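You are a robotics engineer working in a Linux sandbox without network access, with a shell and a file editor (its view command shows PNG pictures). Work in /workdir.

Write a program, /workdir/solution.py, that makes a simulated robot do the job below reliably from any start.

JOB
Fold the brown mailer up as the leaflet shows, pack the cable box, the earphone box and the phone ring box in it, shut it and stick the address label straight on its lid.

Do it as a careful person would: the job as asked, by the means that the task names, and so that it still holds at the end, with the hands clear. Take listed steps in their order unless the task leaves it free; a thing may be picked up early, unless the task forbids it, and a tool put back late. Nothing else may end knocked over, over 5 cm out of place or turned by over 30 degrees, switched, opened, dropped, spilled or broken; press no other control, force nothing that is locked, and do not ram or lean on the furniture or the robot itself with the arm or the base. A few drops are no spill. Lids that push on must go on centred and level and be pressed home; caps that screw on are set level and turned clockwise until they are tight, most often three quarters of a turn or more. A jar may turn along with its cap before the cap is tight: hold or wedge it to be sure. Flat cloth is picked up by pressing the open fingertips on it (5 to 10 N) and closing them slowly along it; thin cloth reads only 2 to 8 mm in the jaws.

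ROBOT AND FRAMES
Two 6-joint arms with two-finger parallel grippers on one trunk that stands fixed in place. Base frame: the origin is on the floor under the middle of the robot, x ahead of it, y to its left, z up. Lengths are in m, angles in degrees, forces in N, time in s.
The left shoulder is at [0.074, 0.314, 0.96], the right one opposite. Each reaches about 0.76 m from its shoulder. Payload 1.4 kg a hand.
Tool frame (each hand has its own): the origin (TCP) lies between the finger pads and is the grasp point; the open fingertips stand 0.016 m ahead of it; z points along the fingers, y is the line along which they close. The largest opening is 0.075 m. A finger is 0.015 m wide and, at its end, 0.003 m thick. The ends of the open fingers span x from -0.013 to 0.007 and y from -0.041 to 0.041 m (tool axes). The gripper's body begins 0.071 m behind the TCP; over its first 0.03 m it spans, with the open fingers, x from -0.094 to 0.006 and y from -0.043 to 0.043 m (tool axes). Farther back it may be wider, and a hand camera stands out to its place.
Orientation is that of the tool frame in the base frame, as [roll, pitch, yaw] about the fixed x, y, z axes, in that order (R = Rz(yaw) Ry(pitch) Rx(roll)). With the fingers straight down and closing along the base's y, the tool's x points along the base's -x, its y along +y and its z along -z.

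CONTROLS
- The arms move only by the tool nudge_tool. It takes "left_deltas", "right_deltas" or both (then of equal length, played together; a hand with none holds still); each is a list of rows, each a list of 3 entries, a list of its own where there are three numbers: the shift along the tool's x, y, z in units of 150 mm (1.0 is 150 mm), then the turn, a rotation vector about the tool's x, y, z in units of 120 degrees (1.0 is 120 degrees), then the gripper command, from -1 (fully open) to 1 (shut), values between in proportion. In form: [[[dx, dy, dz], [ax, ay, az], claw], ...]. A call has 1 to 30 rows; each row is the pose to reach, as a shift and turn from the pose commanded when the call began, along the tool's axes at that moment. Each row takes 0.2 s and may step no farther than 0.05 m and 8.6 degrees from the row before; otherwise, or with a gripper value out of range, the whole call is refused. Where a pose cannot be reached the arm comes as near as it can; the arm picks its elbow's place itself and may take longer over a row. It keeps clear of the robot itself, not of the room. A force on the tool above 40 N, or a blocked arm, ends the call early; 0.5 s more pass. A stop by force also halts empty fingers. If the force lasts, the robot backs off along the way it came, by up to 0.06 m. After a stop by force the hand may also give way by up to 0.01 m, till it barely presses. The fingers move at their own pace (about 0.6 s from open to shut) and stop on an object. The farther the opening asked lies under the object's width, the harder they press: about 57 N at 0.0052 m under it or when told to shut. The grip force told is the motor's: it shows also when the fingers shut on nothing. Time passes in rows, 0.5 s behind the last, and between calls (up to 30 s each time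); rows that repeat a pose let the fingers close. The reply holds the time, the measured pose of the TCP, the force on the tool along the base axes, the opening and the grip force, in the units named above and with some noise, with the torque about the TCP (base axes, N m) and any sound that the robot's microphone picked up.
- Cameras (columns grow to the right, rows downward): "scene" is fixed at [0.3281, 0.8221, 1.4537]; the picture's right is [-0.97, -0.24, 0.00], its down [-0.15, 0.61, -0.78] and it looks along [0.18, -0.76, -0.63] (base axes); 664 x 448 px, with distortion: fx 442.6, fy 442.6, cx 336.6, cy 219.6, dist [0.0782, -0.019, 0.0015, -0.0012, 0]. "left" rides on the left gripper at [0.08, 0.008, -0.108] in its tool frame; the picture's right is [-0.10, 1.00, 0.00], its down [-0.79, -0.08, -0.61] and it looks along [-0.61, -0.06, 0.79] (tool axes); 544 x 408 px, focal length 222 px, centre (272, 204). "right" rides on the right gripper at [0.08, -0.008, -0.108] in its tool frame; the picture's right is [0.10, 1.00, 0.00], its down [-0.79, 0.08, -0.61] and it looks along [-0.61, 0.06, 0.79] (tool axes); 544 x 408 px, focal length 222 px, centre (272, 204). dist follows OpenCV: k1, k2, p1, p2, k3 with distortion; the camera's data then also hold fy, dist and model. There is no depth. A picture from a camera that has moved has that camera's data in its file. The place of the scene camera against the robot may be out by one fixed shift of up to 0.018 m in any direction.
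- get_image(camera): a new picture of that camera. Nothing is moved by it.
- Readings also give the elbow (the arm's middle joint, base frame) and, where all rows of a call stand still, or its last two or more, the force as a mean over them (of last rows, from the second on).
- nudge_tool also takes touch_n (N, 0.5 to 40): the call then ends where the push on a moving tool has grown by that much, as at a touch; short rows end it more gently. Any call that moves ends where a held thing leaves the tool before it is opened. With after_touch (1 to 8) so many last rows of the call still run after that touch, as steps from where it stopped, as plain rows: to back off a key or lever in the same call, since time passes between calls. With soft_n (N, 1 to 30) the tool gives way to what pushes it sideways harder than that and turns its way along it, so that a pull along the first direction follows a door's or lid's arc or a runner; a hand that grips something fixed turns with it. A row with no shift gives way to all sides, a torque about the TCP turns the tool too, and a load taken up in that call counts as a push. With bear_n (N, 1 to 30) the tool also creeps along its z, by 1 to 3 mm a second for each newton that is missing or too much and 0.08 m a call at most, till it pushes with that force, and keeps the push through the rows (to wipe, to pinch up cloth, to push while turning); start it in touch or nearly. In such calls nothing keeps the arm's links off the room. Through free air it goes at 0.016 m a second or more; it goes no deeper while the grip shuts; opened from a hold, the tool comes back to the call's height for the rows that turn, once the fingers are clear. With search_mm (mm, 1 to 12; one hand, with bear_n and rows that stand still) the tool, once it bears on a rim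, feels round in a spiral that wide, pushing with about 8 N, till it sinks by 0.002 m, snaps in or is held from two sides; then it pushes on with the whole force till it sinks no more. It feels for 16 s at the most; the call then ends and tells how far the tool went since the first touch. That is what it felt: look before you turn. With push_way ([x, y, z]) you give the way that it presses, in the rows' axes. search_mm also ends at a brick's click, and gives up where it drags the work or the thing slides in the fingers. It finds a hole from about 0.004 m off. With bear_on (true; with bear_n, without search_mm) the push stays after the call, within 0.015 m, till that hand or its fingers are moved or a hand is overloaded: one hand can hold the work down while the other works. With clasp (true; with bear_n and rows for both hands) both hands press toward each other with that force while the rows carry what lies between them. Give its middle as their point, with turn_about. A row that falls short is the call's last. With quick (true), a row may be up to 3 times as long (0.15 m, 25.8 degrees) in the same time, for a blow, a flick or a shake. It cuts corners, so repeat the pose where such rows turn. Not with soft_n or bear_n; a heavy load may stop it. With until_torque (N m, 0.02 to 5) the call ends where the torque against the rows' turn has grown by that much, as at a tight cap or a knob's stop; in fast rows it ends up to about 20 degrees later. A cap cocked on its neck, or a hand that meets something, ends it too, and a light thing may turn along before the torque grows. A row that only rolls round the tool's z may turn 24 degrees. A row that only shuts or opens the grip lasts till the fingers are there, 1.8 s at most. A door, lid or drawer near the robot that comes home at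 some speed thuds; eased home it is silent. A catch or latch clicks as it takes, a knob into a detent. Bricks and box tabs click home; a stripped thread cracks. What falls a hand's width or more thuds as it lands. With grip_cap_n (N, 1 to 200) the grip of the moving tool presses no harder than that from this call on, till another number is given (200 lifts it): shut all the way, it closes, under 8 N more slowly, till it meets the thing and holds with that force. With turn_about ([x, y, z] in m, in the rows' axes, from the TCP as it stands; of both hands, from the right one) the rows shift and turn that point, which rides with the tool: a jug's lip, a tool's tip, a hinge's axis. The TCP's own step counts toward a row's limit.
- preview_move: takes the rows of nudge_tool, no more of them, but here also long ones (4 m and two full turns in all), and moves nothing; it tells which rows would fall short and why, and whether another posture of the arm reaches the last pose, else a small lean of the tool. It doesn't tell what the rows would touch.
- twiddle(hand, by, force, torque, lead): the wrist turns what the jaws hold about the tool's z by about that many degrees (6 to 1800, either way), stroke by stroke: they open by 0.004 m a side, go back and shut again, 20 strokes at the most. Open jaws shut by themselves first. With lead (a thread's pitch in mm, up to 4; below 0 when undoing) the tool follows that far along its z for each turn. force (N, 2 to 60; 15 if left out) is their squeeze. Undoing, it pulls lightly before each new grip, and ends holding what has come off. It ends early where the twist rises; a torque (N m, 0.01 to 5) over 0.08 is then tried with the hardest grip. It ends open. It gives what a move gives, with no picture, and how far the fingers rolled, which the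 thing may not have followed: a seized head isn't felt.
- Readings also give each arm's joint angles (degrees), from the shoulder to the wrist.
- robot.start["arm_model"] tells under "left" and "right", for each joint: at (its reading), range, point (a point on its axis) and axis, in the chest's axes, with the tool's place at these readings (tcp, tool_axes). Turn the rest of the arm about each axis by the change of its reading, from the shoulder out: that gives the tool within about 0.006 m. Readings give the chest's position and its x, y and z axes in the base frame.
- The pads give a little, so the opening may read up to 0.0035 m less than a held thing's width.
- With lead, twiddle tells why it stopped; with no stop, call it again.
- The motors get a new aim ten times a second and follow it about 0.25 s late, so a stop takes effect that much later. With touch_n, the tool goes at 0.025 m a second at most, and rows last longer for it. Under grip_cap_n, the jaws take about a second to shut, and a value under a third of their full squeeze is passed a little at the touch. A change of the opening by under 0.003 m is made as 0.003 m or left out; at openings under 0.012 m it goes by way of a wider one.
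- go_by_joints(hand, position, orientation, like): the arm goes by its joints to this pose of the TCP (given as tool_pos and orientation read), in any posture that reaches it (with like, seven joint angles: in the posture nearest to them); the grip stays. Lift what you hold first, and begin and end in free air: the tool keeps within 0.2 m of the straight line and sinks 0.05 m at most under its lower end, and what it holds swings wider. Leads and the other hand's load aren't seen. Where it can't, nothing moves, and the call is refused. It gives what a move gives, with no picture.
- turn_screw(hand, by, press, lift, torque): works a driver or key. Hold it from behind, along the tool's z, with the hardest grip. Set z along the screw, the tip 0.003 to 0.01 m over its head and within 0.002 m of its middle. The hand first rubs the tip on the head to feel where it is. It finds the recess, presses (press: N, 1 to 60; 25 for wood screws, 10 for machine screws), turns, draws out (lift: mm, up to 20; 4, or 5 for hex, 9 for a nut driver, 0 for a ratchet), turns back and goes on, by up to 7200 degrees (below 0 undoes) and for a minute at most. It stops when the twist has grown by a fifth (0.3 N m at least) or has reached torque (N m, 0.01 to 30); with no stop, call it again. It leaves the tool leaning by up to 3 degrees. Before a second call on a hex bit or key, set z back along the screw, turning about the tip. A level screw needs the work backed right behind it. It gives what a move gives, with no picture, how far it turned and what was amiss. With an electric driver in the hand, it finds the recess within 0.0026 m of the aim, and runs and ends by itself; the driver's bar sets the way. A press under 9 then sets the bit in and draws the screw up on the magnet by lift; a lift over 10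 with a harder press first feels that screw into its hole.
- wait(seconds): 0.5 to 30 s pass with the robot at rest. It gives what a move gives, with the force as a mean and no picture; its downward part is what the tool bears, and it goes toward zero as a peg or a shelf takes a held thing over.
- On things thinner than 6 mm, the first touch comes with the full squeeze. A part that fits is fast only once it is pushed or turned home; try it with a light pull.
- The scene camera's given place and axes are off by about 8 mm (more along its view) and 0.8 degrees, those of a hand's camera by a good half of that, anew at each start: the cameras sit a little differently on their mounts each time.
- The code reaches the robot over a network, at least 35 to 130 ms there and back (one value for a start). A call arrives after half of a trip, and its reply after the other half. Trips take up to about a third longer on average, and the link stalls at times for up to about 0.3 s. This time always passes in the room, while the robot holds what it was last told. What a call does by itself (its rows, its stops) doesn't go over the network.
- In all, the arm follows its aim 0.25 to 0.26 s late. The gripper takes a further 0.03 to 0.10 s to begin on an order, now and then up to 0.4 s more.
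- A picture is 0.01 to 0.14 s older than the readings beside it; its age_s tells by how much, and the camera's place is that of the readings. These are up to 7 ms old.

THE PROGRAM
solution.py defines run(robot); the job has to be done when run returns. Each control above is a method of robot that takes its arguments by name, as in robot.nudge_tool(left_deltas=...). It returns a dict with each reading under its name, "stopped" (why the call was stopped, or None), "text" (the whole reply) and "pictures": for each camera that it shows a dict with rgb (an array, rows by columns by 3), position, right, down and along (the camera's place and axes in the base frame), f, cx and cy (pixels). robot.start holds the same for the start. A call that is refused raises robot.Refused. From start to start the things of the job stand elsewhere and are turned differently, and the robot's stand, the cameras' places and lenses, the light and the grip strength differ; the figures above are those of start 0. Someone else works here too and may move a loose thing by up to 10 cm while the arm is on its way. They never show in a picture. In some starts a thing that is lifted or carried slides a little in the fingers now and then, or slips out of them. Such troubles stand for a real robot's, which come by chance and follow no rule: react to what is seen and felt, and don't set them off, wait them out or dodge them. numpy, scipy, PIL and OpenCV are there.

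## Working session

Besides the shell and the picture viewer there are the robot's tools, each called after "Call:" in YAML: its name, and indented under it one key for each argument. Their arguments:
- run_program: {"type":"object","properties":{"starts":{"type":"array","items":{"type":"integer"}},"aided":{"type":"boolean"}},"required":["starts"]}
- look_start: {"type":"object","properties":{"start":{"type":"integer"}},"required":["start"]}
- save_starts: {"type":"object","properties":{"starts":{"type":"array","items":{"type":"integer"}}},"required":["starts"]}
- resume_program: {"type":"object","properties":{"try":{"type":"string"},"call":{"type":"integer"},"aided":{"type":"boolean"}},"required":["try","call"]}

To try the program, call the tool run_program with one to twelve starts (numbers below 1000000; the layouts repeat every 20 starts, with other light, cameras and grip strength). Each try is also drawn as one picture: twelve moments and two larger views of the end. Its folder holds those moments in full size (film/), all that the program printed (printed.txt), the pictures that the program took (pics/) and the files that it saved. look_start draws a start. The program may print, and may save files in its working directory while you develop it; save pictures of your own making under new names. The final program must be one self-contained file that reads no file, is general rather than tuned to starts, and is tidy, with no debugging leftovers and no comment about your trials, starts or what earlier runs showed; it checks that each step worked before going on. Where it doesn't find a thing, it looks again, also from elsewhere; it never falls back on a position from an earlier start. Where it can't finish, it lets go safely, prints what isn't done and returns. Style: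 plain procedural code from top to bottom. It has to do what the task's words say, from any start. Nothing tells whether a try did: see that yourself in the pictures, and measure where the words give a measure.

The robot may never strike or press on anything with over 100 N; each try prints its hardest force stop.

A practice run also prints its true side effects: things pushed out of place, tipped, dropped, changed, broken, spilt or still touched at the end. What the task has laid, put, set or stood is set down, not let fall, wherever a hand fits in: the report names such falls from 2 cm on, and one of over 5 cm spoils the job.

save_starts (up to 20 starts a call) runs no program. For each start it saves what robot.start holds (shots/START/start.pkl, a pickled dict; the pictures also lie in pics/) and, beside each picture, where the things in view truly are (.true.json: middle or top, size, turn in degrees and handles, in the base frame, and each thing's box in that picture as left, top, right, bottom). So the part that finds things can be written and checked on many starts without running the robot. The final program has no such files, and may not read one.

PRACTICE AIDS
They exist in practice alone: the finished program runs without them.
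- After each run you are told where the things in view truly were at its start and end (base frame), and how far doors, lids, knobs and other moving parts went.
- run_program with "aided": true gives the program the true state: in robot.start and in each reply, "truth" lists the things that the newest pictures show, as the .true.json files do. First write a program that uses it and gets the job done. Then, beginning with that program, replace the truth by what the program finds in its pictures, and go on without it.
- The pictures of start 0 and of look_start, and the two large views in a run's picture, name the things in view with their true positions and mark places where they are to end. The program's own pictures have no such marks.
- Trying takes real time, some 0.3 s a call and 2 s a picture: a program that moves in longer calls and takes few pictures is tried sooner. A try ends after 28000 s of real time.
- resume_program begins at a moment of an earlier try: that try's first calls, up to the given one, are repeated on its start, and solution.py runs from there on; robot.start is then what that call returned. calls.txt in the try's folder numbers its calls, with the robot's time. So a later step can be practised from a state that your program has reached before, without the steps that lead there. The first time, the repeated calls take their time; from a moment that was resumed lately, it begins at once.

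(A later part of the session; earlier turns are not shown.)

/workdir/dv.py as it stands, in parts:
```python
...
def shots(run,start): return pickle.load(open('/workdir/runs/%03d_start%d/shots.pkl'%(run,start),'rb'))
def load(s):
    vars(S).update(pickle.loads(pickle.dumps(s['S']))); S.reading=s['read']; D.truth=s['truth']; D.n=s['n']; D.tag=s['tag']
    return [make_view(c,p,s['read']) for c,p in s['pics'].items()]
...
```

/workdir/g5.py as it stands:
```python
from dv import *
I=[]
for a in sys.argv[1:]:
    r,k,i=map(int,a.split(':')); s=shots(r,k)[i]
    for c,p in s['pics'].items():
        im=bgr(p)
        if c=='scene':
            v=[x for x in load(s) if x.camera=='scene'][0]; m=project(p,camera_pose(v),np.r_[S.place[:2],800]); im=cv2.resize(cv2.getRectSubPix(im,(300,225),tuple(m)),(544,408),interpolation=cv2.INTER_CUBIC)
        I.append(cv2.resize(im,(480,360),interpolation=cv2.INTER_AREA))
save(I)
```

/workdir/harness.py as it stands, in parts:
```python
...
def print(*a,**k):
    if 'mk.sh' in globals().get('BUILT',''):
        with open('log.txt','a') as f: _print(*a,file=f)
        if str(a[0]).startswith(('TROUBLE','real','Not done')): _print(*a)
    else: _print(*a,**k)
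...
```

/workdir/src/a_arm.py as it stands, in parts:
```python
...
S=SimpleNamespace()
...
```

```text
truly, at the start (base frame, m): brown mailer middle [0.229, -0.068, 0.751], turned -92.0 degrees; cable box middle [0.383, 0.415, 0.762], turned 9.0 degrees; brown mailer inside top [0.233, -0.068, 0.753], turned -92.0 degrees; earphone box middle [0.391, 0.338, 0.762], turned 1.0 degrees; phone ring box middle [0.399, 0.26, 0.762], turned 12.0 degrees; address label middle [0.361, -0.365, 0.825], turned -90.0 degrees; brown mailer back wall middle [0.309, -0.07, 0.751], turned to -0.0 degrees (shut 90.0, open 0.0); brown mailer left back ear middle [0.31, 0.038, 0.751], turned to 0.0 degrees (shut 90.0, open 0.0); brown mailer left outer wall middle [0.232, 0.05, 0.751], turned to -0.0 degrees (shut 90.0, open 0.0); brown mailer lid middle [0.388, -0.072, 0.751], turned to -0.0 degrees (shut 90.0, open 0.0); brown mailer front wall middle [0.148, -0.065, 0.751], turned to -0.0 degrees (shut 90.0, open 0.0); brown mailer right back ear middle [0.305, -0.177, 0.751], turned to 0.0 degrees (shut 90.0, open 0.0); brown mailer left lid wing middle [0.391, 0.026, 0.751], turned to 0.0 degrees (shut 90.0, open 0.0); brown mailer left wall top middle [0.233, 0.082, 0.751], turned to -0.0 degrees (shut 90.0, open 0.0); brown mailer right outer wall middle [0.225, -0.185, 0.751], turned to -0.0 degrees (shut 90.0, open 0.0); brown mailer left front ear middle [0.152, 0.042, 0.751], turned to -0.0 degrees (shut 90.0, open 0.0)
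truly, at the end (base frame, m): brown mailer middle [0.398, 0.05, 0.751], turned -94.0 degrees; address label middle [0.361, -0.365, 0.825], turned -90.0 degrees; label feeder middle [0.405, -0.365, 0.787], turned -90.0 degrees; picking tray middle [0.392, 0.338, 0.757], turned 7.0 degrees; brown mailer left wall top middle [0.403, 0.135, 0.81], turned to 83.4 degrees (shut 90.0, open 0.0); brown mailer left outer wall middle [0.403, 0.138, 0.781], turned to 89.6 degrees (shut 90.0, open 0.0); brown mailer left inner wall middle [0.403, 0.131, 0.782], turned to 95.8 degrees (shut 90.0, open 0.0); brown mailer right wall top middle [0.392, -0.035, 0.81], turned to 86.6 degrees (shut 90.0, open 0.0); brown mailer right outer wall middle [0.392, -0.038, 0.781], turned to 89.5 degrees (shut 90.0, open 0.0); brown mailer front wall middle [0.346, 0.053, 0.78], turned to 89.3 degrees (shut 90.0, open 0.0); brown mailer right inner wall middle [0.393, -0.031, 0.782], turned to 92.7 degrees (shut 90.0, open 0.0); brown mailer lid middle [0.398, 0.05, 0.807], turned to 91.5 degrees (shut 90.0, open 0.0); brown mailer back wall middle [0.448, 0.047, 0.781], turned to 91.2 degrees (shut 90.0, open 0.0)
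truly, parts that move: brown mailer back wall turns from 90 (shut) to 0 (open) degrees: -0 at the start, -0 to 161.9 on the way, 91.2 at the end; brown mailer left back ear turns from 90 (shut) to 0 (open) degrees: 0 at the start, -43.7 to 172 on the way, 89.5 at the end; brown mailer left outer wall turns from 90 (shut) to 0 (open) degrees: -0 at the start, -4.1 to 90.8 on the way, 89.6 at the end; brown mailer lid turns from 90 (shut) to 0 (open) degrees: -0 at the start, -1.9 to 91.5 on the way, 91.5 at the end; brown mailer front wall turns from 90 (shut) to 0 (open) degrees: -0 at the start, -0 to 97.9 on the way, 89.3 at the end; brown mailer right back ear turns from 90 (shut) to 0 (open) degrees: 0 at the start, -76.5 to 172 on the way, 89.5 at the end; brown mailer left lid wing turns from 90 (shut) to 0 (open) degrees: 0 at the start, 0 to 172 on the way, 103.3 at the end; brown mailer left wall top turns from 90 (shut) to 0 (open) degrees: -0 at the start, -0.1 to 87.5 on the way, 83.4 at the end
TROUBLE 23 stick_label did not work ['attempt']
real 2095 s, began 13:02:52
```

```bash
cd /workdir; for k in 25 27 28; do echo "#### $k"; sed -n '/== 3 /,$p' runs/093_start$k/log.txt | cut -c1-220; done
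```

```text
#### 25
== 3 lift_flap call 97 t 77
   peek 16 lift_flap [332  -2 -92] z752 tilt 0 back=27 lid=11
  17 lift_flap 123/8 [332  -2 -92] e [2 0 0] back=9(+1) 
== 4 push_flap call 132 t 114
   stop stopped (left hand): the force on the tool passed its limit at 40 N (t
   peek 18 push_flap [ 277   26 -118] z753 tilt 1 back=55
  19 push_flap 83/13 [ 281   28 -115] e [3 0 1] back=33(+1) 
== 5 fold_back call 154 t 139
   peek 20 fold_back [ 290   49 -152] z760 tilt 5
  21 fold_back 114/1 [ 282   98 -152] e [2 0 0] back=65(+0) 
fold_back, try 1: the back wall does not stand.
   snag ['fold_back:692', 'require:369']
   peek 22 snag [ 282   98 -152] z752 tilt 0
   edged right hand would fall short: row 12 (row 12: the arm would meet the robot's body; short by 0.01 m and 0.0 degr
   edged right hand would fall short: row 12 (row 12: the arm would meet the robot's body; short by 0.005 m and 0.0 deg
   sync [-14.  -3.  11.] [-2.  1.  2.]
fold_back, try 2: left hand would fall short: row 15 (row 15: joint 6 at its end (1 is at the shoulder); short by 0.008 m and 4.0 degrees; no clear posture reaches the last pose from here; it does with the tool turned by
   snag ['fold_back:689', 'pin_side:686', 'pin:566', 'go:456']
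   peek 24 snag [ 282   98 -152] z752 tilt 0
   sync [-16.  -3.  14.] [-3. -0.  1.]
fold_back, try 3: left hand would fall short: row 15, 16 (row 15: joint 6 at its end (1 is at the shoulder); short by 0.008 m and 4.0 degrees; no clear posture reaches the last pose from here; it does with the tool turne
   snag ['fold_back:689', 'pin_side:686', 'pin:566', 'go:456']
   peek 26 snag [ 282   98 -152] z752 tilt 0
TROUBLE 5 fold_back did not work ['attempt']
   sync [-14.  -7.  11.] [-3. -0.  2.]
real 434 s, began 13:04:08
#### 27
== 3 lift_flap call 65 t 51
   peek 12 lift_flap [319  34 -91] z752 tilt 0 back=27 lid=12
  13 lift_flap 171/5 [319  34 -91] e [ 5 -1  0] back=9(+0) 
== 4 push_flap call 102 t 89
   stop stopped (left hand): the force on the tool passed its limit at 40 N (t
   peek 14 push_flap [ 262   65 -115] z754 tilt 2 back=54
  15 push_flap 120/8 [ 266   68 -111] e [ 5 -1  0] back=32(-0) 
== 5 fold_back call 124 t 114
   peek 16 fold_back [ 241  105 -126] z752 tilt 0
  17 fold_back 200/7 [ 241  105 -126] e [5 0 0] 
fold_back, try 1: the back wall does not stand.
   snag ['fold_back:692', 'require:369']
   peek 18 snag [ 241  105 -126] z752 tilt 0
   sync [-12.  -4.   6.] [ 2. -0.  2.]
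fold_back, try 2: left hand would fall short: row 13, 14 (row 13: joint 6 at its end (1 is at the shoulder); short by 0.006 m and 4.0 degrees; another posture of the arm reaches the last pose).
   snag ['fold_back:689', 'pin_side:686', 'pin:566', 'go:456']
   peek 20 snag [ 241  105 -126] z752 tilt 0
   sync [-12.  -4.   5.] [0. 0. 0.]
fold_back, try 3: left hand would fall short: row 13, 14 (row 13: joint 6 at its end (1 is at the shoulder); short by 0.006 m and 4.0 degrees; another posture of the arm reaches the last pose).
   snag ['fold_back:689', 'pin_side:686', 'pin:566', 'go:456']
   peek 22 snag [ 241  105 -126] z752 tilt 0
TROUBLE 5 fold_back did not work ['attempt']
   sync [-12.  -4.   5.] [ 1. -0.  1.]
real 348 s, began 13:04:13
#### 28
== 3 lift_flap call 65 t 52
  11 lift_flap 109/2 [298  97 -92] e [-7 11  3] front=0(+9) 
   peek 12 lift_flap [298  97 -92] z752 tilt 0 back=26 lid=12
  13 lift_flap 157/5 [298  97 -92] e [-8 11  3] back=8(+0) 
== 4 push_flap call 100 t 89
   peek 14 push_flap [301 100 -89] z751 tilt 0 back=79 lid=9
  15 push_flap 158/9 [301 100 -89] e [-8 11  2] front=0(+3) back=41(-0) 
== 5 fold_back call 122 t 121
   peek 16 fold_back [301 100 -89] z752 tilt 0 back=136
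  17 fold_back 252/10 [301 100 -89] e [-8 11  2] back=78(-0) 
== 6 fold_front call 146 t 158
  18 rock 298/9 [305  99 -89] e [-8 12  3] tilt=71(-2) front=0(+9) 
  19 take_wall 217/3 [305  99 -89] e [-8 12  2] tilt=71(-3) back=71(-4) 
  20 fold_front 27/68 [ 283  103 -100] e [ 81 -59   5] tilt=137(-63) front=-49(+170) back=137(-87) lid=0(+7) flap=0(+127) lo=-2(+5) ro=-2(+6) BAD
fold_front, try 1: the mailer was not seen clearly.
   snag ['fold_front:710', 'look:507', 'require:369']
   peek 21 snag [ 283  103 -100] z787 tilt 137 front=-50 back=137
   sync [-1. -0. -2.] [ 2. -2.  0.]
  22  25/122 [330  63 -73] e [59 26  2] tilt=80(+40) front=-25(+102) BAD
fold_front, try 2: the mailer was not seen clearly.
   snag ['look:507', 'require:369']
   peek 23 snag [330  63 -73] z802 tilt 80 front=-25
   sync [-1. -0. -1.] [ 1. -1.  0.]
  24  58/112 [330  63 -73] e [81 47  1] tilt=80(-77) front=-25(+92) lbe=-0(-6) lfe=1(+11) lo=-1(-0) BAD
fold_front, try 3: the mailer was not seen clearly.
   snag ['look:507', 'require:369']
   peek 25 snag [330  63 -73] z802 tilt 80 front=-25
TROUBLE 6 fold_front did not work ['attempt']
   sync [-1. -0. -1.] [ 1. -1.  0.]
real 582 s, began 13:02:51
```

```bash
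cd /workdir; for k in 22 38; do echo "#### $k"; sed -n '/== 23 /,$p' runs/093_start$k/log.txt | cut -c1-220; done;  echo "#### 35"; sed -n '/== 18 /,$p' runs/093_start35/log.txt | cut -c1-220; grep -H "try [0-9]" runs/093_start{20,21,22,23,26,30,35,38}/log.txt | cut -c1-160
```

```text
#### 22
== 23 stick_label call 827 t 795
  92 label 42/2 [ 448 -371  -90   75] e [-13  -6   0] tilt 0 
  93 label 22/3 [ 453 -373  -90   75] e [-8 -8  0] tilt 0 
  94 lay_label 99/15 [ 380   80 -113] e [ 1 -3  0] 
  95 held  27/0 [2.3 3.2 3.2]
   tilt 24
stick_label, try 1: right hand would fall short: row 3 (row 3: joint 6 at its end (1 is at the shoulder); short by 0.009 m and 3.0 degrees; no clear posture reaches the last pose from here; it does with the tool turned b
   snag ['stick_label:996', 'lay_label:986', 'settle:461', 'go:456']
   peek 96 snag [ 380   80 -113] z751 tilt 0
The left hand did not get clear: left hand would fall short: row 5, 6, 7, 8 (row 5: joint 6 at its end (1 is at the shoulder); short by 0.007 m and 0.0 degrees; no clear posture reaches the last pose from here; it does w
   sync [-1.  4.  2.] [-2. -2.  0.]
  98 label 19/3 [ 442 -286  -83   74] e [157  33  66] tilt 90 
  99 label 11/12 [ 468 -283  -91   74] e [50 38 41] tilt 90 BAD
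stick_label, try 2: the label was not seen from close by.
   snag ['stick_label:994', 'take_label:970', 'require:369']
   peek 100 snag [ 380   80 -113] z751 tilt 0
   sync [-1.  3.  2.] [-1. -0.  1.]
  102 label 5/19 [ 465 -283  -95   74] e [169  66  55] tilt 88 BAD
  103 label 7/17 [ 463 -176 -102   74] e [156 212  87] tilt 90 BAD
  104 label 24/23 [ 358 -271  -47   75] e [ 27 -42 -17] tilt 61 BAD
  105 label 15/12 [ 614 -267  -95   74] e [237 189  54] tilt 88 BAD
  106 label 11/7 [ 450 -241  -89   74] e [ 120 -123   90] tilt 50 BAD
stick_label, try 3: the label was not found.
   snag ['stick_label:994', 'take_label:965', 'locate:518']
   peek 107 snag [ 380   80 -113] z751 tilt 0
TROUBLE 23 stick_label did not work ['attempt']
   sync [-0.  3.  2.] [ 1. -1. -1.]
real 2163 s, began 13:03:34
#### 38
== 23 stick_label call 809 t 776
  91 label 104/1 [ 344 -383  -93   75] e [-17 -18  -3] tilt 0 
  92 label 78/4 [ 344 -383  -93   75] e [-17 -18  -3] tilt 0 
   edged right hand would fall short: row 1 (row 1: the arm would meet the robot's body; short by 0.01 m and 0.0 degree
   edged right hand would fall short: row 1 (row 1: the arm would meet the robot's body; short by 0.013 m and 0.0 degre
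   edged right hand would fall short: row 1 (row 1: the arm would meet the robot's body; short by 0.016 m and 0.0 degre
   edged right hand would fall short: row 1 (row 1: the arm would meet the robot's body; short by 0.021 m and 0.0 degre
stick_label, try 1: right hand would fall short: row 1 (row 1: the arm would meet the robot's body; short by 0.021 m and 0.0 degrees; no clear posture reaches the last pose from here; it does with the tool turned by [-10
   snag ['stick_label:994', 'take_label:973', 'settle:461', 'go:456']
   peek 93 snag [398  50 -94] z751 tilt 0
   sync [-0.  1.  2.] [ 1. -2.  1.]
  95 label 83/2 [ 344 -382  -93   75] e [-17 -17  -3] tilt 0 
  96 label 78/4 [ 344 -382  -93   76] e [-17 -17  -3] tilt 0 
   edged right hand would fall short: row 1 (row 1: the arm would meet the robot's body; short by 0.01 m and 0.0 degree
   edged right hand would fall short: row 1 (row 1: the arm would meet the robot's body; short by 0.013 m and 0.0 degre
   edged right hand would fall short: row 1 (row 1: the arm would meet the robot's body; short by 0.017 m and 0.0 degre
   edged right hand would fall short: row 1 (row 1: the arm would meet the robot's body; short by 0.021 m and 0.0 degre
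stick_label, try 2: right hand would fall short: row 1 (row 1: the arm would meet the robot's body; short by 0.021 m and 0.0 degrees; no clear posture reaches the last pose from here; it does with the tool turned by [-10
   snag ['stick_label:994', 'take_label:973', 'settle:461', 'go:456']
   peek 97 snag [398  50 -94] z751 tilt 0
   sync [-0.  1.  2.] [ 2. -2. -0.]
  99 label 82/3 [ 344 -381  -93   75] e [-17 -16  -3] tilt 0 
  100 label 78/4 [ 344 -382  -93   75] e [-17 -17  -3] tilt 0 
   edged right hand would fall short: row 1 (row 1: the arm would meet the robot's body; short by 0.011 m and 0.0 degre
   edged right hand would fall short: row 1 (row 1: the arm would meet the robot's body; short by 0.013 m and 0.0 degre
   edged right hand would fall short: row 1 (row 1: the arm would meet the robot's body; short by 0.017 m and 0.0 degre
   edged right hand would fall short: row 1 (row 1: the arm would meet the robot's body; short by 0.021 m and 0.0 degre
stick_label, try 3: right hand would fall short: row 1 (row 1: the arm would meet the robot's body; short by 0.021 m and 0.0 degrees; no clear posture reaches the last pose from here; it does with the tool turned by [-10
   snag ['stick_label:994', 'take_label:973', 'settle:461', 'go:456']
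   peek 101 snag [398  50 -94] z751 tilt 0
TROUBLE 23 stick_label did not work ['attempt']
   sync [1. 0. 1.] [ 1. -3.  1.]
real 2095 s, began 13:02:52
#### 35
== 18 ready_lid call 631 t 711
  79 carry 60/6 [ 391   29 -101] e [-8 -1  1] 
== 19 fold_flap call 657 t 731
  81 hold_lid 157/24 [ 391   29 -101] e [-9 -1  0] 
   peek 83 fold_flap [ 390   28 -102] z751 tilt 0 flap=35
  84 fold_flap 125/10 [ 389   28 -101] e [-7 -2  0] flap=15(-1) 
   peek 85 fold_flap [ 390   28 -102] z752 tilt 0 flap=110
  86 fold_flap 129/7 [ 390   27 -101] e [-8 -2  0] flap=43(+2) 
   peek 87 fold_flap [ 391   27 -102] z751 tilt 0 flap=56
fold_flap, try 1: the flap does not stay folded.
   snag ['fold_flap:907', 'require:369']
   peek 89 snag [ 391   27 -101] z752 tilt 0
The left hand did not get clear: left hand would fall short: row 6, 7 (row 6: joint 4, 6 at its end (1 is at the shoulder); short by 0.009 m and 1.0 degrees; no clear posture reaches the last pose from here; it does with
   sync [-1. -0.  2.] [-1. -2. -1.]
   peek 93 fold_flap [ 388   28 -101] z751 tilt 0 flap=55
   peek 95 fold_flap [ 388   27 -101] z751 tilt 0 flap=55
fold_flap, try 2: the flap does not stay folded.
   snag ['fold_flap:907', 'require:369']
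   peek 97 snag [ 389   27 -101] z752 tilt 0
The left hand did not get clear: left hand would fall short: row 6, 7 (row 6: joint 4, 6 at its end (1 is at the shoulder); short by 0.007 m and 0.0 degrees; no clear posture reaches the last pose from here; it does with
   sync [-1.  1.  3.] [-2. -3.  2.]
   peek 101 fold_flap [ 387   28 -101] z752 tilt 0 flap=55
   peek 103 fold_flap [ 388   27 -101] z751 tilt 0 flap=55
fold_flap, try 3: the flap does not stay folded.
   snag ['fold_flap:907', 'require:369']
   peek 105 snag [ 387   26 -100] z752 tilt 0
TROUBLE 19 fold_flap did not work ['attempt']
The left hand did not get clear: left hand would fall short: row 7 (row 7: joint 4, 6 at its end (1 is at the shoulder); short by 0.016 m and 0.0 degrees; no clear posture reaches the last pose from here; it does with th
   sync [-0.  1.  1.] [-1. -1.  0.]
real 2446 s, began 13:03:34
runs/093_start20/log.txt:pack, try 1: the phone ring box was not seen from close by.
runs/093_start22/log.txt:stick_label, try 1: right hand would fall short: row 3 (row 3: joint 6 at its end (1 is at the shoulder); short by 0.009 m and 3.0 degr
runs/093_start22/log.txt:stick_label, try 2: the label was not seen from close by.
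runs/093_start22/log.txt:stick_label, try 3: the label was not found.
runs/093_start30/log.txt:fold_flap, try 1: the flap does not stay folded.
runs/093_start35/log.txt:fold_flap, try 1: the flap does not stay folded.
runs/093_start35/log.txt:fold_flap, try 2: the flap does not stay folded.
runs/093_start35/log.txt:fold_flap, try 3: the flap does not stay folded.
runs/093_start38/log.txt:stick_label, try 1: right hand would fall short: row 1 (row 1: the arm would meet the robot's body; short by 0.021 m and 0.0 degrees; n
runs/093_start38/log.txt:stick_label, try 2: right hand would fall short: row 1 (row 1: the arm would meet the robot's body; short by 0.021 m and 0.0 degrees; n
runs/093_start38/log.txt:stick_label, try 3: right hand would fall short: row 1 (row 1: the arm would meet the robot's body; short by 0.021 m and 0.0 degrees; n
```

```bash
cd /workdir; for k in 25 27; do echo "### $k"; grep -E "pin|push_flap" runs/093_start$k/trace.txt | head -24; grep -n -i "stopp" runs/093_start$k/calls.txt | cut -c1-600 | head; done; ls runs/093_start25; sed -n '135,142p' runs/093_start25/calls.txt | cut -c1-400
```

```text
### 25
99 pin:566 l [-91  36  12] F[0 0 0] w74.7 r [326 -51 234] F[0 0 0] w0.0
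101 pin:566 l [-93  34   4] F[-1 -2  4] w74.5 r [326 -51 234] F[0 0 0] w0.0
103 pin:567 l [-92  28   0] F[ 0  1 28] w74.5 r [326 -50 234] F[1 0 0] w0.0
126 unpin:569 l [-94  22  82] F[ 0  1 -1] w74.7 r [ 76 194 103] F[1 0 0] w59.8
134 push_flap:681 l [-93  15  78] F[0 1 0] w74.7 r [ 99 227  72] F[ 0  3 -1] w0.0
136 pin:566 l [-64 -16  18] F[0 0 0] w55.7 r [ 99 227  71] F[0 0 0] w0.0
138 pin:566 l [-67 -19   6] F[-2 -4  8] w55.4 r [ 99 227  71] F[0 1 0] w0.0
140 pin:567 l [-72 -23   3] F[ 0 -1 23] w55.4 r [ 99 227  71] F[-1 -1  0] w0.0
142 push_flap:683 l [-72 -23   3] F[ 1 -2 21] w55.4 r [ 56 226   2] F[ 4 -3  2] w0.0
144 push_flap:683 l [-73 -22   4] F[ 0 -3 20] w55.4 r [ 47  83 170] F[2 3 0] w0.0
145 push_flap:683 l [-64 -18   9] F[ 1 -1  1] w55.7 r [ 49  86 167] F[ 0  0 -1] w0.0
148 push_flap:684 l [-67 -17   8] F[0 0 0] w55.7 r [ 58 239  32] F[ 0 -3 -1] w0.0
150 unpin:569 l [-71   8 135] F[ 0  0 -1] w55.7 r [ 58 239  32] F[ 0 -1  0] w0.0
156 pin:566 l [-169   60   50] F[ 0 -1  1] w74.7 r [-31 302  33] F[1 0 0] w0.0
158 pin:566 l [-165   57   33] F[-2  2 -1] w74.7 r [-31 302  33] F[ 0 -1  1] w0.0
160 pin:567 l [-147   79   30] F[ 0 -1  0] w74.7 r [-31 302  33] F[ 1 -1  0] w0.0
172 unpin:569 l [-160  105  154] F[0 0 0] w74.7 r [120 171 132] F[-1  0  0] w0.0
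### 27
67 pin:566 l [-89  38  16] F[0 1 1] w74.8 r [363 -50 232] F[ 0  1 -1] w0.0
69 pin:566 l [-91  34   6] F[-1  0  5] w74.8 r [363 -49 232] F[ 0 -1 -1] w0.0
71 pin:567 l [-92  28   1] F[ 0  0 29] w74.8 r [363 -49 232] F[ 0 -1  0] w0.0
96 unpin:569 l [-91  18  82] F[0 0 0] w74.8 r [ 80 194  97] F[ 0 -1  0] w59.7
104 push_flap:681 l [-92  14  78] F[ 1  1 -1] w74.8 r [101 225  74] F[ 0 -2  0] w0.0
106 pin:566 l [-65 -13  17] F[ 1 -1  0] w55.9 r [102 226  74] F[1 0 0] w0.0
108 pin:566 l [-68 -18   6] F[-1 -1  8] w55.6 r [101 226  74] F[ 0 -1  0] w0.0
110 pin:567 l [-73 -19   4] F[ 0  1 22] w55.6 r [101 226  74] F[1 0 0] w0.0
112 push_flap:683 l [-74 -21   3] F[ 1  1 20] w55.6 r [ 54 227   4] F[2 1 1] w0.0
114 push_flap:683 l [-74 -20   3] F[ 1  0 20] w55.9 r [ 48  83 168] F[2 5 0] w0.0
115 push_flap:683 l [-65 -15  10] F[ 0  0 -1] w55.9 r [ 50  84 166] F[0 0 0] w0.0
118 push_flap:684 l [-68 -15   8] F[0 0 0] w55.9 r [ 59 237  29] F[ 1 -3  1] w0.0
120 unpin:569 l [-74  11 126] F[0 0 0] w55.9 r [ 58 238  30] F[ 0 -1  1] w0.0
126 pin:566 l [-167   54   42] F[-1  1  1] w74.8 r [-17 307  31] F[ 1 -1  1] w0.0
128 pin:566 l [-166   53   25] F[0 0 0] w74.8 r [-17 307  31] F[-1 -1  0] w0.0
130 pin:567 l [-152   74   19] F[ 0 -2  0] w74.8 r [-17 307  31] F[1 0 0] w0.0
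142 unpin:569 l [-165  104  132] F[ 1  0 -1] w74.8 r [126 168 132] F[-1  1  0] w0.0
calls.txt
film
film.png
log.txt
pics
printed.txt
shots.pkl
solution.py
trace.txt
135 115.8 s preview_move
136 119.5 s nudge_tool
137 119.6 s preview_move
138 121.4 s nudge_tool
139 121.5 s preview_move
140 123.5 s nudge_tool
141 123.6 s preview_move
142 126.2 s nudge_tool
```

```bash
cd /workdir; for k in 20 21 22 23 26 28 30 32 35 38; do echo -n "$k: "; grep -E " pin:" runs/093_start$k/trace.txt | awk 'NR%3==0' | sed -E 's/ r .*//; s/pin:[0-9]+ l//' | tr '\n' '|'; echo; done
```

```text
20: 87  [-89  26  -1] F[ 0  1 28] w74.9|124  [-73 -22   2] F[ 1  1 20] w55.8|144  [-195    2    1] F[ 2  2 22] w74.9|195  [-180    0    2] F[ 1  1 22] w74.9|
21: 87  [-94  26   1] F[-1  1 27] w75.0|124  [-74 -20   4] F[ 0  0 22] w55.8|144  [-196   -1    4] F[ 1  5 19] w75.0|195  [-196   -2    6] F[ 0 -1 23] w75.0|
22: 107  [-92  27  -1] F[-1  1 26] w74.8|144  [-73 -22   3] F[ 1  0 22] w55.9|164  [-180   -2    3] F[ 2  0 21] w74.8|215  [-195    3    4] F[ 1  0 21] w75.0|
23: 87  [-95  29   1] F[-2  1 30] w74.9|124  [-77 -21   2] F[-1  1 24] w56.2|144  [-197   -2    2] F[ 0  0 22] w74.9|195  [-196    0    6] F[ 1 -1 21] w74.9|
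26: 75  [-88  28  -2] F[-1  1 27] w75.0|112  [-69 -20   4] F[ 1 -1 20] w55.9|132  [-180    3    2] F[ 2  0 20] w74.8|183  [-193   -1    1] F[ 0  1 21] w75.0|
28: 71  [-89  30  -1] F[-1  1 27] w75.1|108  [-70 -19   4] F[ 2  1 19] w56.0|128  [-195    5    3] F[ 1  1 19] w74.9|
30: 87  [-92  29   1] F[-2  1 28] w74.4|124  [-74 -22   2] F[ 1  1 21] w56.4|144  [-197   -1    2] F[ 1  1 25] w74.4|195  [-194    4    5] F[ 0 -1 21] w74.4|
32: 87  [-89  30  -1] F[ 1  1 27] w74.5|124  [-73 -24   3] F[ 3 -1 21] w55.9|144  [-194   -3    1] F[ 2  1 18] w74.8|195  [-193   -1    1] F[ 0 -1 22] w74.8|
35: 71  [-87  28  -3] F[-1  1 28] w74.8|108  [-72 -24   3] F[ 0 -1 21] w55.6|128  [-181   -3   -1] F[ 1 -2 23] w74.8|179  [-196    0    3] F[-1 -1 23] w74.8|
38: 87  [-95  31   3] F[-2  1 30] w74.5|126  [-71 -15   5] F[ 1  1 22] w56.5|146  [-201    7    3] F[ 0  1 23] w56.5|197  [-194    4    8] F[-1 -1 23] w74.5|
```

```bash
cd /workdir; sed -n '142,147p' runs/093_start25/calls.txt; sed -n '112,117p' runs/093_start27/calls.txt; grep -c "stop " runs/09*/log.txt | grep -v ":0"; grep -h "stop " runs/0[89]*/log.txt | cut -c1-90 | sort | uniq -c; python3 - <<'E'
from dv import *
for k,i in((25,18),(27,14)):
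    s=shots(93,k)[i]; print({a:b for a,b in s['read'].items() if 'force' in a or 'moment' in a or 'stop' in a or 'joint' in a})
E
```

```text
142 126.2 s nudge_tool
143 126.3 s preview_move
144 129.3 s nudge_tool
145 130.6 s wait
146 130.7 s get_image
147 130.8 s preview_move
112 100.9 s nudge_tool
113 101.0 s preview_move
114 104.0 s nudge_tool
115 105.0 s wait
116 105.1 s get_image
117 105.3 s preview_move
runs/090_start10/log.txt:2
runs/091_start10/log.txt:1
runs/091_start3/log.txt:1
runs/092_start1/log.txt:1
runs/092_start10/log.txt:2
runs/092_start12/log.txt:2
runs/092_start15/log.txt:1
runs/092_start18/log.txt:1
runs/092_start2/log.txt:3
runs/092_start4/log.txt:4
runs/092_start6/log.txt:6
runs/092_start9/log.txt:4
runs/093_start20/log.txt:2
runs/093_start21/log.txt:2
runs/093_start22/log.txt:4
runs/093_start23/log.txt:3
runs/093_start25/log.txt:1
runs/093_start26/log.txt:3
runs/093_start27/log.txt:1
runs/093_start30/log.txt:3
runs/093_start32/log.txt:48
runs/093_start35/log.txt:1
runs/093_start38/log.txt:3
      2    stop stopped (left hand): the force on the tool passed its limit at 40 N (t
      7    stop stopped in row 1 (left hand): the held thing left the tool; the comman
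      3    stop stopped in row 10 (left hand): the held thing left the tool; the comma
      3    stop stopped in row 10 (right hand): the held thing left the tool; the comm
      1    stop stopped in row 12 (left hand): the held thing left the tool; the comma
      1    stop stopped in row 12 (right hand): the arm was blocked (arm near the robo
      1    stop stopped in row 13 (left hand): the held thing left the tool; the comma
      1    stop stopped in row 13 (right hand): the held thing left the tool; the comm
      5    stop stopped in row 15 (left hand): the held thing left the tool; the comma
      1    stop stopped in row 15 (right hand): the held thing left the tool; the comm
     11    stop stopped in row 16 (left hand): the held thing left the tool; the comma
      2    stop stopped in row 17 (right hand): the held thing left the tool; the comm
      1    stop stopped in row 18 (right hand): the held thing left the tool; the comm
      1    stop stopped in row 19 (right hand): the held thing left the tool; the comm
      1    stop stopped in row 2 (left hand): the force on the tool passed its limit a
      1    stop stopped in row 2 (left hand): the held thing left the tool; the comman
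      1    stop stopped in row 20 (right hand): the held thing left the tool; the comm
      1    stop stopped in row 21 (left hand): the held thing left the tool; the comma
      1    stop stopped in row 3 (left hand): the force on the tool passed its limit a
     19    stop stopped in row 3 (left hand): the held thing left the tool; the comman
      3    stop stopped in row 3 (right hand): the held thing left the tool; the comma
     13    stop stopped in row 4 (left hand): the held thing left the tool; the comman
     12    stop stopped in row 4 (right hand): the held thing left the tool; the comma
      1    stop stopped in row 6 (left hand): the held thing left the tool; the comman
      1    stop stopped in row 7 (left hand): the held thing left the tool; the comman
      1    stop stopped in row 7 (right hand): the held thing left the tool; the comma
      2    stop stopped in row 8 (right hand): the held thing left the tool; the comma
      1    stop stopped in row 9 (left hand): the held thing left the tool; the comman
      5    stop stopped in row 9 (right hand): the held thing left the tool; the comma
{'stopped': 'stopped (left hand): the force on the tool passed its limit at 40 N (the readings are from after the stop); the commanded pose is now the measured one', 'left_ft_force': [-0.9, -0.8, 0.6], 'left_mean force': [-1.43, -0.41, 20.29], 'left_moment': [0.01, -0.03, 0.03], 'left_finger_force': 0.1, 'left_joint angles': [33.4, 24.1, 0.0, 131.1, 4.0, 59.8, -55.6], 'right_ft_force': [0.2, 0.1, -0.6], 'right_mean force': [1.44, -1.04, -0.89], 'right_moment': [-0.01, -0.01, 0.03], 'right_finger_force': 43.9, 'right_joint angles': [15.5, 24.4, 0.0, 101.0, 29.5, 46.6, 28.4], 'stops so far': '1, the hardest at 40 N', 'stopped (left hand)': 'the force on the tool passed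 its limit at 40 N (the readings are from after the stop); the commanded pose is now the measured one'}
{'stopped': 'stopped (left hand): the force on the tool passed its limit at 40 N (the readings are from after the stop); the commanded pose is now the measured one', 'left_ft_force': [-0.2, -0.3, -0.6], 'left_mean force': [-0.31, -0.46, 20.48], 'left_moment': [-0.04, -0.02, -0.02], 'left_finger_force': 0.0, 'left_joint angles': [26.7, 20.5, 0.0, 137.9, 4.5, 57.5, -54.4], 'right_ft_force': [-0.3, 0.0, 0.0], 'right_mean force': [1.84, -1.16, -0.54], 'right_moment': [0.02, -0.02, 0.03], 'right_finger_force': 41.3, 'right_joint angles': [21.1, 24.6, 0.0, 101.5, 25.9, 48.8, 36.4], 'stops so far': '1, the hardest at 40 N', 'stopped (left hand)': 'the force on the tool passed its limit at 40 N (the readings are from after the stop); the commanded pose is now the measured one'}
```

View /workdir/runs/093_start27/film.png

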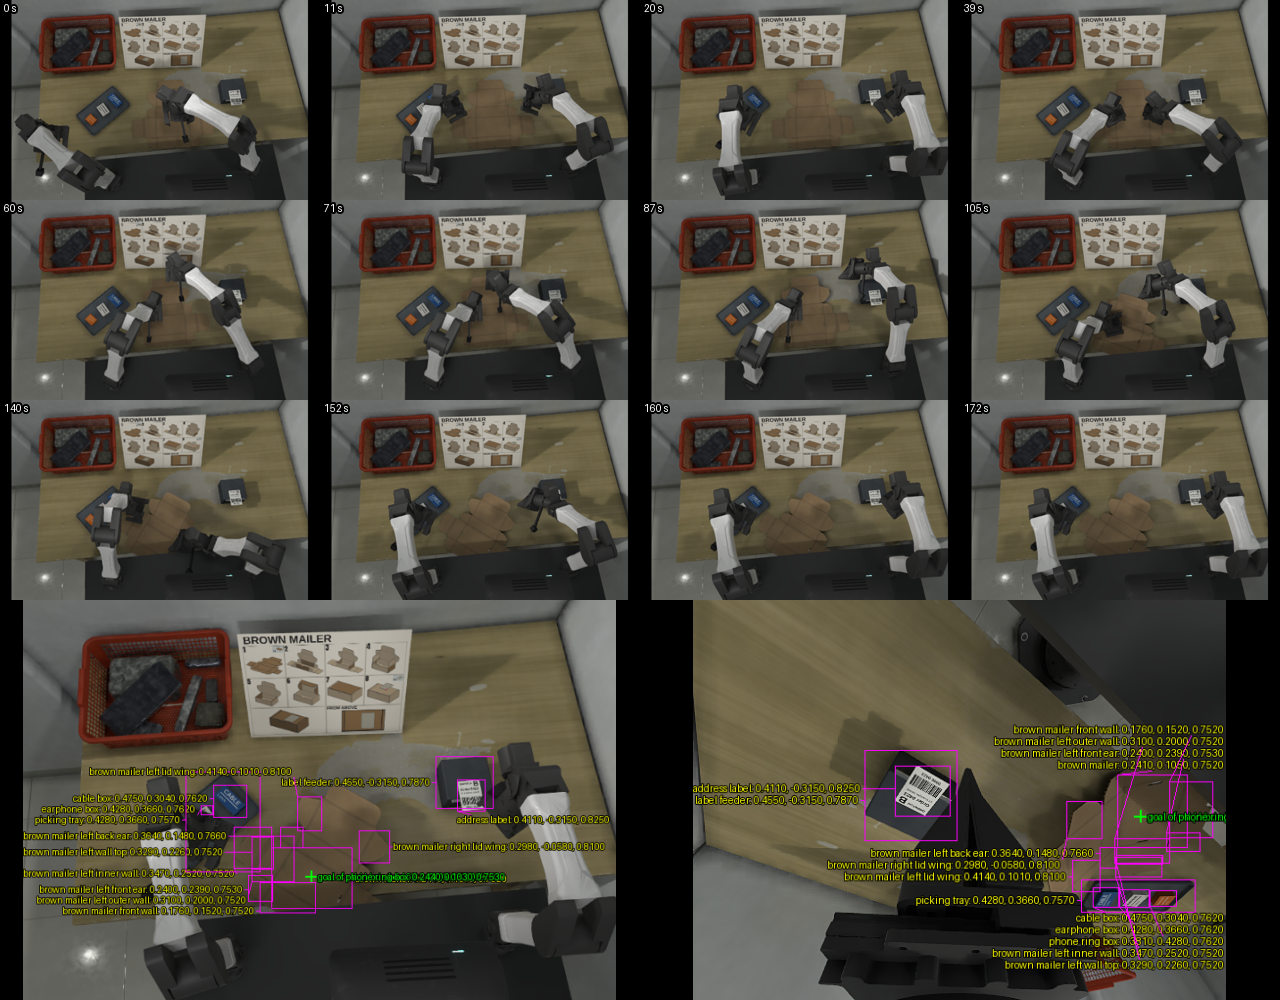

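```bash
cd /workdir; grep -E "rock|take_wall|fold_front" runs/093_start28/trace.txt | cut -c1-120; grep -E "rock|take_wall|fold_front" runs/093_start26/trace.txt | cut -c1-120; python3 g5.py 93:28:19 93:28:20 93:28:22
```

```text
148 rock:698 l [-218  -10  234] F[-1  1  0] w75.1 r [  0  36 192] F[ 2 -2  0] w59.8
150 rock:699 l [-218  -10  234] F[ 0  0 -1] w75.1 r [ -1 188  98] F[ 1 -2  0] w59.8
152 rock:700 l [-218  -10  235] F[-1  1 -1] w75.1 r [149   1 250] F[-2  1  0] w59.8
157 take_wall:585 l [-219  -12  235] F[-1  0  0] w75.1 r [ 87  -4 185] F[ 0  1 -1] w49.7
162 take_wall:586 l [-219  -14  235] F[0 0 0] w75.1 r [ 46   3 130] F[1 0 1] w49.7
164 take_wall:586 l [-219  -14  235] F[ 0  0 -1] w75.1 r [ 42   7 133] F[0 0 0] w2.3
166 fold_front:707 l [-219  -14  235] F[-1  0  0] w75.1 r [ 41 -13 126] F[0 0 3] w2.3
168 fold_front:710 l [-263 -170  235] F[ 0  0 -1] w75.1 r [-23   4 114] F[-2  3  9] w2.3
169 fold_front:710 l [-263 -170  235] F[ 0  0 -1] w75.1 r [-15   0  99] F[-2  3 10] w2.3
152 rock:698 l [-264  -76  234] F[0 1 1] w75.0 r [  0  38 193] F[0 0 1] w59.8
154 rock:699 l [-264  -76  234] F[-1  0  0] w75.0 r [  0 190  98] F[0 1 1] w59.8
156 rock:700 l [-264  -76  234] F[-1  0 -1] w75.0 r [149   1 249] F[ 1  0 -1] w59.8
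161 take_wall:585 l [-263  -80  234] F[1 0 0] w75.0 r [ 86 -11 183] F[-2  0  0] w49.9
166 take_wall:586 l [-263  -80  234] F[0 1 0] w75.0 r [ 45   5 131] F[0 0 1] w49.9
168 take_wall:586 l [-263  -80  234] F[0 0 1] w75.0 r [ 44   6 132] F[ 0 -1  0] w2.5
170 fold_front:707 l [-263  -80  234] F[1 0 0] w75.0 r [ 43 -22 120] F[0 0 1] w2.5
172 fold_front:710 l [-284 -168  234] F[ 0 -1  0] w75.0 r [ 41 -45  37] F[ 0 -1  2] w2.5
173 fold_front:710 l [-284 -168  234] F[0 0 0] w75.0 r [ 42 -45  37] F[0 0 2] w2.5
217 take_wall:585 l [-152  -24  143] F[1 0 0] w75.0 r [ 86 -85  86] F[1 0 0] w67.9
222 take_wall:586 l [-151  -24  143] F[0 1 0] w75.0 r [ 45 -64  33] F[1 0 0] w67.9
224 take_wall:586 l [-152  -24  143] F[0 1 0] w75.0 r [ 35 -55  43] F[ 0  0 -1] w2.5
337 take_wall:585 l [-85 -50  90] F[ 0 -1  0] w49.9 r [ 44 -51  43] F[1 0 2] w2.5
342 take_wall:586 l [-42 -50  39] F[-1  0  1] w49.9 r [ 44 -52  43] F[0 1 1] w2.5
344 take_wall:586 l [-42 -51  38] F[0 0 0] w2.5 r [ 44 -52  43] F[0 0 1] w2.5
595 take_wall:585 l [-86 -51  92] F[ 0 -1  0] w49.6 r [ 331 -122  235] F[0 0 0] w0.0
600 take_wall:586 l [-42 -51  38] F[0 0 0] w49.6 r [ 331 -122  235] F[1 0 1] w0.0
602 take_wall:586 l [-43 -50  38] F[0 0 2] w2.5 r [ 331 -122  235] F[0 0 0] w0.0
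```

View /workdir/v/a.png

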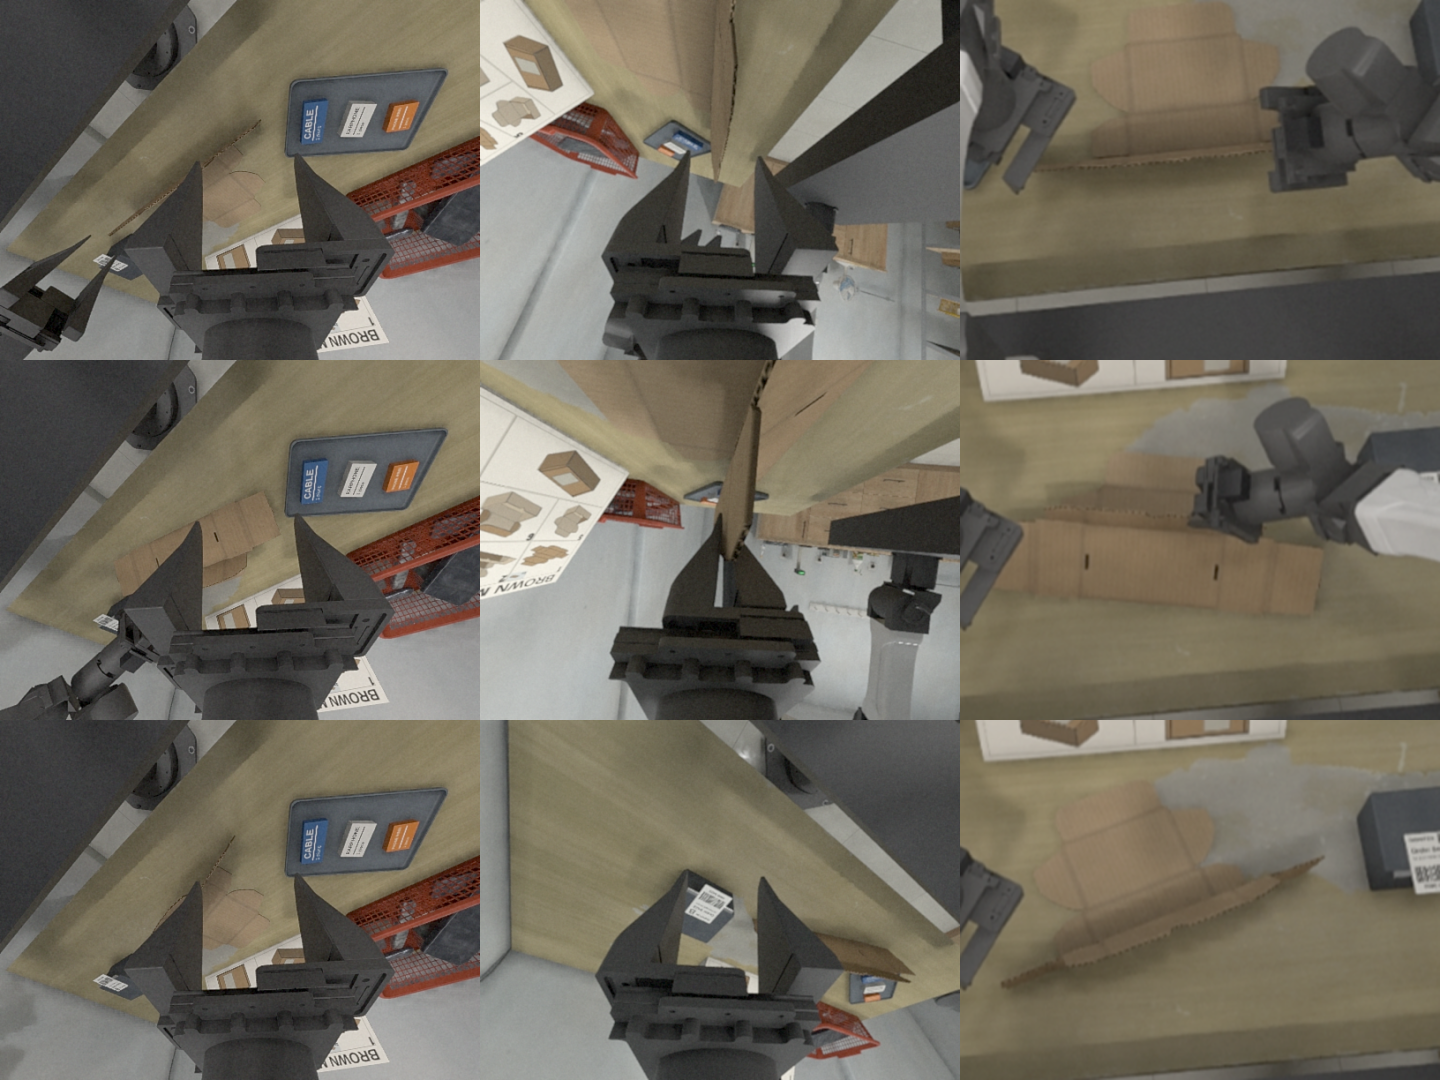

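```bash
cd /workdir; ls runs/093_start28/film; sed -n '163,170p' runs/093_start28/calls.txt; python3 - <<'E'
from dv import *
s=shots(93,28)
load(s[19]); print(S.place,{k:round(v) for k,v in S.fold.items() if abs(v)>2}); print({k:v[0] for k,v in S.obstacles.items()})
load(s[20]); print(S.place,S.grips)
for k in (20,21,22,23,26,30,32,35,38):
    for x in shots(93,k):
        if 'take_wall<fold_front' in x['tag']: a=x['S']['place']
        if x['tag'].startswith('look<fold_front'): print(k,a,x['S']['place'])
E
grep -h "take_wall\|rock " runs/093_start*/log.txt | grep tilt
```

```text
00_0s.png
01_12s.png
02_22s.png
03_46s.png
04_61s.png
05_87s.png
06_100s.png
07_126s.png
08_156s.png
09_184s.png
10_230s.png
11_253s.png
163 173.7 s preview_move
164 175.3 s nudge_tool
165 175.3 s preview_move
166 176.3 s nudge_tool
167 177.1 s preview_move
168 180.9 s nudge_tool
169 184.5 s wait
170 184.5 s get_image
[296.9 111.6 -86.5] {'rock': 69, 'front': 9, 'back': 69, 'left front ear': 3, 'left inner': 3, 'right front ear': 3, 'right outer': 3, 'right top': -3}
{'feeder': array([[ 448.7, -252.5,  789.4]]), 'tray': array([[449.8, 463.9, 760. ]]), 'leaflet': array([[719.9, 109.1, 871. ]])}
[ 392.   40. -100.] {'right': ('front', array([ 50. , -96. ,   1.5]), array([[ 0.8, -0. , -0.6],
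       [ 0.6,  0. ,  0.8],
       [ 0. , -1. ,  0. ]]))}
20 [345.   42.6 -89.6] [ 392.  -80. -100.]
21 [342.   12.2 -88. ] [ 392.  -90. -100.]
22 [321.9  -0.5 -91.6] [ 392.  -60. -100.]
23 [343.6 -13.6 -87.3] [ 392. -100. -100.]
26 [ 298.9   55.2 -100.8] [ 385.   20. -100.]
30 [345.6   8.  -88.1] [ 392.  -90. -100.]
32 [304.4  -9.6 -87.3] [ 385. -110. -100.]
35 [ 296.6  -89.8 -106.5] [ 392. -120. -100.]
38 [289.6 -16.4 -87.2] [ 385.  -80. -100.]
  20 rock 230/1 [351  40 -90] e [-6  3  0] tilt=71(-1) lfe=0(+0) 
  21 take_wall 190/2 [351  40 -90] e [-6  3  0] tilt=71(-0) back=70(+0) 
  20 rock 187/11 [336  12 -88] e [6 0 0] tilt=71(-1) back=71(+2) 
  21 take_wall 147/2 [336  12 -88] e [ 5  3 -1] tilt=71(-1) ro=0(+5) 
  23 rock 186/1 [321   0 -91] e [ 1  0 -1] tilt=71(-1) back=71(+2) 
  24 take_wall 165/1 [321   0 -91] e [ 1  1 -1] tilt=71(-1) front=0(+6) 
  20 rock 195/12 [341 -14 -87] e [2 0 0] tilt=71(+2) back=71(+3) 
  21 take_wall 194/6 [341 -14 -87] e [2 1 0] tilt=71(+2) 
  19 rock 217/2 [ 302   48 -102] e [-3  7  1] tilt=71(+1) 
  20 take_wall 166/5 [ 302   48 -102] e [-4  7  1] tilt=71(+0) back=70(+0) 
  18 rock 298/9 [305  99 -89] e [-8 12  3] tilt=71(-2) front=0(+9) 
  19 take_wall 217/3 [305  99 -89] e [-8 12  2] tilt=71(-3) back=71(-4) 
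  20 rock 214/5 [342   8 -88] e [3 0 0] tilt=71(+2) 
  21 take_wall 212/7 [342   8 -88] e [3 0 0] tilt=71(+1) back=70(+2) 
  20 rock 266/9 [313 -16 -88] e [-9  7  1] tilt=71(-1) 
  21 take_wall 247/4 [313 -16 -88] e [-9  6  1] tilt=71(-2) front=0(+6) back=71(-1) 
  18 rock 221/1 [ 302  -88 -107] e [-5 -2  1] tilt=71(+1) back=71(+0) 
  19 take_wall 233/5 [ 302  -88 -107] e [-5 -2  0] tilt=71(+1) 
  20 rock 287/17 [283  -9 -84] e [ 6 -8 -3] tilt=71(-1) front=0(+4) 
  21 take_wall 260/14 [283  -9 -84] e [ 6 -8 -3] tilt=71(-2) back=71(-3) 
```

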